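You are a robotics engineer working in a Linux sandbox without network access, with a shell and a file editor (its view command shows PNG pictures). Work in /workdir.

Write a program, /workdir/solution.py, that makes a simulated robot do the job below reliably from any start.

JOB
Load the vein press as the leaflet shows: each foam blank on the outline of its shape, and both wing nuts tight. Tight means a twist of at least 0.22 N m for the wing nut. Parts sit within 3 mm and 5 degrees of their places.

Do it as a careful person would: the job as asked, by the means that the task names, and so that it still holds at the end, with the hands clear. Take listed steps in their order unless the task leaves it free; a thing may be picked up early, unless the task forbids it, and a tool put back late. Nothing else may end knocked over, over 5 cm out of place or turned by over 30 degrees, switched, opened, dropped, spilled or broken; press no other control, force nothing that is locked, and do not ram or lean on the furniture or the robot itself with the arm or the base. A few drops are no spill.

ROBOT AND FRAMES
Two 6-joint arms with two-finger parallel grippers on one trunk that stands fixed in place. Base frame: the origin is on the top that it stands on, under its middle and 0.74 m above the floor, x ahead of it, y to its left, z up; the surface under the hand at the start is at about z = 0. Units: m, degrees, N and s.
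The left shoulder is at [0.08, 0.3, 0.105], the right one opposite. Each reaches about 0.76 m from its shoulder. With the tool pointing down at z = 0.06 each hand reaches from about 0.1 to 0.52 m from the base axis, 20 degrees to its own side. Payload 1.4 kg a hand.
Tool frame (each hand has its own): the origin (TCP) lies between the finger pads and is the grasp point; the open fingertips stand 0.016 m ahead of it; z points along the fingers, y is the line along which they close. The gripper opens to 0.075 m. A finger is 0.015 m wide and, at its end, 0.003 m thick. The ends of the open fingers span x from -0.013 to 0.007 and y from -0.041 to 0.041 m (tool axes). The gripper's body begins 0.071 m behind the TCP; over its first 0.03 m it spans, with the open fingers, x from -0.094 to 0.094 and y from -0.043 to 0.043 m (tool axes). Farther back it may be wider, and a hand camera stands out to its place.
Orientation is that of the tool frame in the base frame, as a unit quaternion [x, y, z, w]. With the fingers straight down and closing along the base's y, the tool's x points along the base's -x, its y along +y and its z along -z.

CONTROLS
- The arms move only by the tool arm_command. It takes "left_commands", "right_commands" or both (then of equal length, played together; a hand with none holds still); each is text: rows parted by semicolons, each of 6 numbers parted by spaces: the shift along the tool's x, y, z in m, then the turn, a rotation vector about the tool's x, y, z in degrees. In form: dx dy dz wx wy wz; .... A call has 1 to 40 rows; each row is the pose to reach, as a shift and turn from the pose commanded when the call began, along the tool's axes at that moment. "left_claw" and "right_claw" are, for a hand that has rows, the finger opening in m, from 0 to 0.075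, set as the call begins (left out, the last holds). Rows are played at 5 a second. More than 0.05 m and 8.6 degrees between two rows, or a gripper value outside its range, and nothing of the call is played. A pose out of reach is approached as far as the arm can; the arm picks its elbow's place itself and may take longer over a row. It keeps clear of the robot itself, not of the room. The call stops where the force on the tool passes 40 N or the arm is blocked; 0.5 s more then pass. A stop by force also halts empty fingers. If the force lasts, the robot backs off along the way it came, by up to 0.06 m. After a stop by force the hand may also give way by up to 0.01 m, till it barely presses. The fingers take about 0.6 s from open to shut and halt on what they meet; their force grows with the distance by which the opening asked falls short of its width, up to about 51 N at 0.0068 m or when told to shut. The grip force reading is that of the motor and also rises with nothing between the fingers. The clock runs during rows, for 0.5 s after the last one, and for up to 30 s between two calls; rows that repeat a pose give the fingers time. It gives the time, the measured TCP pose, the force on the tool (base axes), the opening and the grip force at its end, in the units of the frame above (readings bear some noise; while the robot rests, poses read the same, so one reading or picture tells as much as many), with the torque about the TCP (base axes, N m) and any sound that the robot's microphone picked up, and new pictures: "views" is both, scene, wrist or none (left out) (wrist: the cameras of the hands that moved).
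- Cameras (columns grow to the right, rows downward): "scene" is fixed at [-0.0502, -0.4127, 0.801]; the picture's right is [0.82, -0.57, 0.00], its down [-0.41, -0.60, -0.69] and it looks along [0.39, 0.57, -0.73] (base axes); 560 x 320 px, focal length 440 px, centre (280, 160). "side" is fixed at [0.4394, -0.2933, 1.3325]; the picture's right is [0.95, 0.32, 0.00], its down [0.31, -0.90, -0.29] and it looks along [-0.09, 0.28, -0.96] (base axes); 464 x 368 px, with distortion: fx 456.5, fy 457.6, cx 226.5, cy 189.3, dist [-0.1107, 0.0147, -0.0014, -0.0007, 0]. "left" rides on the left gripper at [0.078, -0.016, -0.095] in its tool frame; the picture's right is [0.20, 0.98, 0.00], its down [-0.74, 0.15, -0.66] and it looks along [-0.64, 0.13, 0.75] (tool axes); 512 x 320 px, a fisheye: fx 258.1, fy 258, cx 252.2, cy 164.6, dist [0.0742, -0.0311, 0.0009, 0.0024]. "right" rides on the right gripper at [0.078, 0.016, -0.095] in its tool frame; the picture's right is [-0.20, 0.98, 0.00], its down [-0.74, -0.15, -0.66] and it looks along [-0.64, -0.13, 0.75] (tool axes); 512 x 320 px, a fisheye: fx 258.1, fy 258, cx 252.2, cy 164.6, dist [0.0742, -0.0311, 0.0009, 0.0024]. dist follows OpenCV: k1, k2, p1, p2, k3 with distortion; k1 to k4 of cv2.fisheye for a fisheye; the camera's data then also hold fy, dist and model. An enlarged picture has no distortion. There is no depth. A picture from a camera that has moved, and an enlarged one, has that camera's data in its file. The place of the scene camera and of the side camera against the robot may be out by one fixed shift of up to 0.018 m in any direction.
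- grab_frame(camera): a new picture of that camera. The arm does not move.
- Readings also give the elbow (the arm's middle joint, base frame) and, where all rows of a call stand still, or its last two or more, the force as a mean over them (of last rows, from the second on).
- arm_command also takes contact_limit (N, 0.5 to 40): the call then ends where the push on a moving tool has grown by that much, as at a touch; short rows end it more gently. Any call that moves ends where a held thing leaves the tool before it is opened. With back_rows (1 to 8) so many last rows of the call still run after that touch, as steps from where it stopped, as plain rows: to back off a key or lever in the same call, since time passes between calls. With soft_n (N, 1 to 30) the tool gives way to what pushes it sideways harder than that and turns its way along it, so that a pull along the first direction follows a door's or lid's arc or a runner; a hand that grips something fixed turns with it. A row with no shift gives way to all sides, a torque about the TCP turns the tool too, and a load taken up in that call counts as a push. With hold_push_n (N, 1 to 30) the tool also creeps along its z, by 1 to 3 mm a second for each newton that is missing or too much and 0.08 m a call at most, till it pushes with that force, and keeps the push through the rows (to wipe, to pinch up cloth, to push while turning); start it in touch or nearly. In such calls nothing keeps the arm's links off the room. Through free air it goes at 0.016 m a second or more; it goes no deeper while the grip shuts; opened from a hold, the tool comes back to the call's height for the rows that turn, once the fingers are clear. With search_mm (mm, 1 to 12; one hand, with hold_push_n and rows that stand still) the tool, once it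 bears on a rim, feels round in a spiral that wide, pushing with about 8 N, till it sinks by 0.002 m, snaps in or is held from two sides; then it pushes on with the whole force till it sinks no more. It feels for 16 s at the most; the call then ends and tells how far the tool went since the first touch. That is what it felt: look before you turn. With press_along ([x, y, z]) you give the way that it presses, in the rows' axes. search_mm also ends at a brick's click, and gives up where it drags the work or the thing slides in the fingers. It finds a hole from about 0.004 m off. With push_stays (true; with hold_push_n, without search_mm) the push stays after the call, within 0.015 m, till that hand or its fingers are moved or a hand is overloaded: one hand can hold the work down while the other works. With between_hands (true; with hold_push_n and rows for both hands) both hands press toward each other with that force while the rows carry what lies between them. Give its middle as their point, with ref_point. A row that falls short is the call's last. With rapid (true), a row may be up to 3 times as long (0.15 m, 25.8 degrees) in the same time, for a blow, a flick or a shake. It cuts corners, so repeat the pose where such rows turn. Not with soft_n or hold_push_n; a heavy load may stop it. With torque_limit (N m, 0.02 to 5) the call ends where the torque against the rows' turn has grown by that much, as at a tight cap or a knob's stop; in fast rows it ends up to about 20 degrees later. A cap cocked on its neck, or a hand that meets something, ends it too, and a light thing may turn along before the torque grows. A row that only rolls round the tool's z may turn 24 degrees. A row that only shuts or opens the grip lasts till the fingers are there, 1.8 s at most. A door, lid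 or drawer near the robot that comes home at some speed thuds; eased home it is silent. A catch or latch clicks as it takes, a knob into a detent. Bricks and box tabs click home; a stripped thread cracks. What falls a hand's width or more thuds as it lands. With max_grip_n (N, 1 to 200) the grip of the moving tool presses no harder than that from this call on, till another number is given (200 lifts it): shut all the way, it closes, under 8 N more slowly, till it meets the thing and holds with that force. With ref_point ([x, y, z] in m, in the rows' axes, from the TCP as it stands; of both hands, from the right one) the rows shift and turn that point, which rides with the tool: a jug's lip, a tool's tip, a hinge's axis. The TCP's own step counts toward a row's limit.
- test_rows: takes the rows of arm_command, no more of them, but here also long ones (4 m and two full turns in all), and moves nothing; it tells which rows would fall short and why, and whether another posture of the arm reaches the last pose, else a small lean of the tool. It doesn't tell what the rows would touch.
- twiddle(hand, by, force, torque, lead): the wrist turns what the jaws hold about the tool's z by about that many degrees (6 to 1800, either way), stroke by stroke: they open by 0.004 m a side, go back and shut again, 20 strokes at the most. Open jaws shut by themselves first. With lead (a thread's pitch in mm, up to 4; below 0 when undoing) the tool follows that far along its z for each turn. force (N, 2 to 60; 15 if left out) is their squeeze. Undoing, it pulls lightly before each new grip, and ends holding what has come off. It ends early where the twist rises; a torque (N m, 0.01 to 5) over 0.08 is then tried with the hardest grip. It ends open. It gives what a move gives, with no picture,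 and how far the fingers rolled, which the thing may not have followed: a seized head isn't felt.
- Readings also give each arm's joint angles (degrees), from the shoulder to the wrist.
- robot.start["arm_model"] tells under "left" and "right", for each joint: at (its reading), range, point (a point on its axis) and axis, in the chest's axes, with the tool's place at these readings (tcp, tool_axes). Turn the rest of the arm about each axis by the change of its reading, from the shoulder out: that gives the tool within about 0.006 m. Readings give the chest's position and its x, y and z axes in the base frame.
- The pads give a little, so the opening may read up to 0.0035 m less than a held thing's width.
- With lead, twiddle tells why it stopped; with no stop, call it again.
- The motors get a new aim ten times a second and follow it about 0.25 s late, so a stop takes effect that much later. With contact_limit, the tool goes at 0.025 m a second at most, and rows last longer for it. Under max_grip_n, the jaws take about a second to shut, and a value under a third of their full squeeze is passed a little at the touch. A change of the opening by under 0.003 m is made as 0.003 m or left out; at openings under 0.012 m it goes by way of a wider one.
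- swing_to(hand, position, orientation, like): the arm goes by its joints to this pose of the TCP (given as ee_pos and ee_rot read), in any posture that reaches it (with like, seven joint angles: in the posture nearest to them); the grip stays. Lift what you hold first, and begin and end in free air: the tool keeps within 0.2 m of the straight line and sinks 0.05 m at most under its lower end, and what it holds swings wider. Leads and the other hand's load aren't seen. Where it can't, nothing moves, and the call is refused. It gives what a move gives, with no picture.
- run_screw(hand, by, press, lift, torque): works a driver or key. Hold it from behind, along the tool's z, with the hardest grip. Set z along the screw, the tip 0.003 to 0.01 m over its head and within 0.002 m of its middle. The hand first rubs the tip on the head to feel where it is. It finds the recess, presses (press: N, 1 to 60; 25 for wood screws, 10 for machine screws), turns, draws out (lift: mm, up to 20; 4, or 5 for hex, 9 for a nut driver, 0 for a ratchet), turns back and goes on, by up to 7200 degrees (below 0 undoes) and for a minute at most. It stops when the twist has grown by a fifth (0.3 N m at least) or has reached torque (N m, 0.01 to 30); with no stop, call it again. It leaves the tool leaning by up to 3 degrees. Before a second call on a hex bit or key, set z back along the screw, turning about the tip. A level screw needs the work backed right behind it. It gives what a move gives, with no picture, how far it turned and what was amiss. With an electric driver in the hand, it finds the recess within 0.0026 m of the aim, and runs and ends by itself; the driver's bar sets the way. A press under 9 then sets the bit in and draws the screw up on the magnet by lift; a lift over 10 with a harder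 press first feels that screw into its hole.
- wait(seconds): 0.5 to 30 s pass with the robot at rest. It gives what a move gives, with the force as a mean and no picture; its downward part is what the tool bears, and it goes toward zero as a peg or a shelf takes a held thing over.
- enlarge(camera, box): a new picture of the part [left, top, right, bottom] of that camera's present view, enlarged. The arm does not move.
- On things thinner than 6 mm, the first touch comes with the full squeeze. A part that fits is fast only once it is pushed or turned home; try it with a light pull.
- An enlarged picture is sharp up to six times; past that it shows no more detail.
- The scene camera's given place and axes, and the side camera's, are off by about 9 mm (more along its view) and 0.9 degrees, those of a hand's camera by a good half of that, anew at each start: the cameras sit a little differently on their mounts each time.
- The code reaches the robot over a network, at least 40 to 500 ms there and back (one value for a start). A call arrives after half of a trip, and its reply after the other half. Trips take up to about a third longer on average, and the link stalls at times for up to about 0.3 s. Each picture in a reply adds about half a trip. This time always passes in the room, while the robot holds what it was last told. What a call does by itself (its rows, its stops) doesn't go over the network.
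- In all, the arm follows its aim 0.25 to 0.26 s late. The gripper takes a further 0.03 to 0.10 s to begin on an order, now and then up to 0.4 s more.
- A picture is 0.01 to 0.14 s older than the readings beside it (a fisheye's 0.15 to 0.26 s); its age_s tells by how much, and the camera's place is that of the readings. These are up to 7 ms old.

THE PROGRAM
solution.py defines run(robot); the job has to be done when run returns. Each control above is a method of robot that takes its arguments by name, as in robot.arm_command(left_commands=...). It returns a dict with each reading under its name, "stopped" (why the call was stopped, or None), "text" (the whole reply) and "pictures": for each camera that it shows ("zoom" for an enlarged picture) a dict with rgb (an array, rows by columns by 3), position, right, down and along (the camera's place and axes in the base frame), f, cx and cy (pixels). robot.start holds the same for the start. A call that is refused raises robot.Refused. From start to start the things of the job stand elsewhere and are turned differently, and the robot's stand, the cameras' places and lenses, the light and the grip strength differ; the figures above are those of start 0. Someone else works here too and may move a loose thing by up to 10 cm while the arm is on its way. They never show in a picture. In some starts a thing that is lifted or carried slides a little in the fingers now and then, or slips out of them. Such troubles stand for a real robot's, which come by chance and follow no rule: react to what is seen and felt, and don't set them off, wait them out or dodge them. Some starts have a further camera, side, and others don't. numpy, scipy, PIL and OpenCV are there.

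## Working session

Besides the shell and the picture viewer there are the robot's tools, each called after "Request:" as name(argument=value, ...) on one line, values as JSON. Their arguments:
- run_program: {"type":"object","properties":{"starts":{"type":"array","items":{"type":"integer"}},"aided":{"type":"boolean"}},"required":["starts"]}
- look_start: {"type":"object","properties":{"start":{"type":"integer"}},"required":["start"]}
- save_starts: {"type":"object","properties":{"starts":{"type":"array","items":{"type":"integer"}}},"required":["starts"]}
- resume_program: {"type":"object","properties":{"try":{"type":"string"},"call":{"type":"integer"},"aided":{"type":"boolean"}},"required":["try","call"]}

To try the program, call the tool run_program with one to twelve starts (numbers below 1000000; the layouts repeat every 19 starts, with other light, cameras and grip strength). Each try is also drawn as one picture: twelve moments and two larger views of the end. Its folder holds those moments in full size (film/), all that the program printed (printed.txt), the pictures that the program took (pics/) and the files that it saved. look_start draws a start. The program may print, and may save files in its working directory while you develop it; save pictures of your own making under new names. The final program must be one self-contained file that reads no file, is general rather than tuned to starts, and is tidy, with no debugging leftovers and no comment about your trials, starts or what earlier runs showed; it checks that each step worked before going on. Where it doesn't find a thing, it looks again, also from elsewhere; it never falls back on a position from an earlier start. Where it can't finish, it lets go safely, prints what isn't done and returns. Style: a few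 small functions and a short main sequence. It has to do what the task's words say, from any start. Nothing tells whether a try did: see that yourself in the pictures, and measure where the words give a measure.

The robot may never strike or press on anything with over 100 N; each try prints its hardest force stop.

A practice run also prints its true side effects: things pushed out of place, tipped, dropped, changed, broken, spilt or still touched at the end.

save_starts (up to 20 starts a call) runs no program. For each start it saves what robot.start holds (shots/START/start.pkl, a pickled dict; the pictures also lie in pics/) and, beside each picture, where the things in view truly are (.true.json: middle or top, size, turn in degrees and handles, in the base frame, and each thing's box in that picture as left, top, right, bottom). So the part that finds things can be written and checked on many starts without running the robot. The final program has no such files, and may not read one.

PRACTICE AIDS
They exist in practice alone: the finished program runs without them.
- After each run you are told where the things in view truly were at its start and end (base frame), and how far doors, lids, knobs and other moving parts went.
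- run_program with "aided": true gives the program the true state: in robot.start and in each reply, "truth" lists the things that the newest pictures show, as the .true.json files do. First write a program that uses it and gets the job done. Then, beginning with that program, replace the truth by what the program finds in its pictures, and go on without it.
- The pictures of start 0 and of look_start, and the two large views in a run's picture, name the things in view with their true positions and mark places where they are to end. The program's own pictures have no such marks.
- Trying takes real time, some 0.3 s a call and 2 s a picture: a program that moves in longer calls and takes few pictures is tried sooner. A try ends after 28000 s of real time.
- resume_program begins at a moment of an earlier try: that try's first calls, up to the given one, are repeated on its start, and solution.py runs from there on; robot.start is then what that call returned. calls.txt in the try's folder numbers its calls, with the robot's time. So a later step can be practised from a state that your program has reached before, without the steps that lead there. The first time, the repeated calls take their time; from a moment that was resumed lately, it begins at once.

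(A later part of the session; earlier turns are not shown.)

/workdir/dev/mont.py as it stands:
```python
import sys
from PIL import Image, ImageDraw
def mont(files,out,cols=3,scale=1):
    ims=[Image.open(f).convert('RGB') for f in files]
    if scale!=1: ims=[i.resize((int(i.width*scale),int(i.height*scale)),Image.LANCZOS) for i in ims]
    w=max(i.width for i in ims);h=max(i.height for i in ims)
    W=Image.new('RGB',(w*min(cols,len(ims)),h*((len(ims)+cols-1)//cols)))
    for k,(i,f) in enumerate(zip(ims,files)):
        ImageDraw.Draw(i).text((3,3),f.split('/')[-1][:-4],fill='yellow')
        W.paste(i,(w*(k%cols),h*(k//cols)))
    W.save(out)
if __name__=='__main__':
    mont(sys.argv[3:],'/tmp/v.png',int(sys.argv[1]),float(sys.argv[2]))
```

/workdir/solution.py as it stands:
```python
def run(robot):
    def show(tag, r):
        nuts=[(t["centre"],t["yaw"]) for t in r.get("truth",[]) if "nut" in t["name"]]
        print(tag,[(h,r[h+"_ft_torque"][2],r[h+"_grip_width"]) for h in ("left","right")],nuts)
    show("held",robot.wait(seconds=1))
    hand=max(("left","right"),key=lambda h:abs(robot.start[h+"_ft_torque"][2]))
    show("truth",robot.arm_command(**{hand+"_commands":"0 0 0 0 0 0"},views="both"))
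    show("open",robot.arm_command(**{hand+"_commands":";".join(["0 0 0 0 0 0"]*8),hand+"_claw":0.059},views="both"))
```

```bash
cd /workdir && cp dev/solution_058.py solution.py && cmp solution.py runs/059_start83/solution.py && cmp solution.py runs/058_start84/solution.py && echo same && grep -n "open(\|truth\|import " solution.py && tail -22 solution.py && for r in runs/058_* runs/059_*; do echo $r $(grep swing_to $r/calls.txt | awk '{print $1}') of $(wc -l < $r/calls.txt); done; python3 dev/mont.py 4 0.55 $(for r in runs/058_* runs/059_*; do ls $r/film/11_*; done)
```

```text
same
1:import itertools
2:import math
3:from collections import namedtuple
4:from contextlib import suppress
6:import cv2
7:import numpy as np
8:from scipy.spatial import ConvexHull
9:from scipy.spatial.transform import Rotation
    for part in scene.parts:
        with suppress(Trouble):
            if part.parent in scene.arms:
                insist(scene, put_aside, part)
    for arm in scene.arms:
        with suppress(Trouble):
            retreat(scene, arm)
            insist(scene, park, arm)


def run(robot):
    scene = Scene(robot)
    try:
        insist(scene, stand_back)
        insist(scene, find_all)
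        stack(scene)
        clamp(scene)
        print("The press is loaded and both wing nuts are tight.")
    except Trouble as trouble:
        missing = ", ".join(part.name for part in scene.parts[1:] if part.parent is not scene.base) or "nothing"
        print("Not done: %s. The wing nuts are not tight. Not on the press: %s." % (trouble, missing))
    leave(scene)
runs/058_start70 1 2 196 of 947
runs/058_start72 1 2 of 958
runs/058_start73 1 2 of 904
runs/058_start75 1 2 220 258 of 1042
runs/058_start82 1 2 of 878
runs/058_start84 1 2 825 of 845
runs/059_start71 1 2 838 of 857
runs/059_start74 1 2 186 875 of 894
runs/059_start78 1 2 168 of 880
runs/059_start79 1 2 189 566 of 933
runs/059_start83 1 2 117 226 of 901
runs/059_start88 1 2 791 of 813
```

View /tmp/v.png

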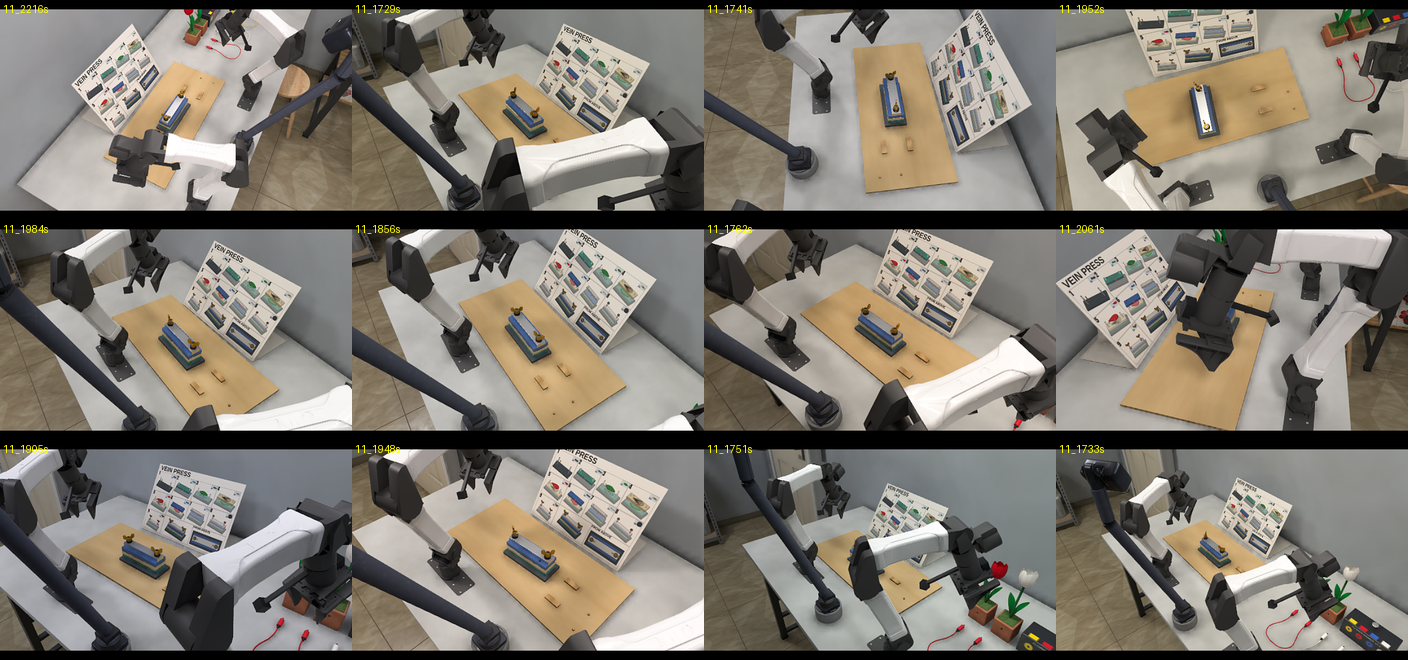

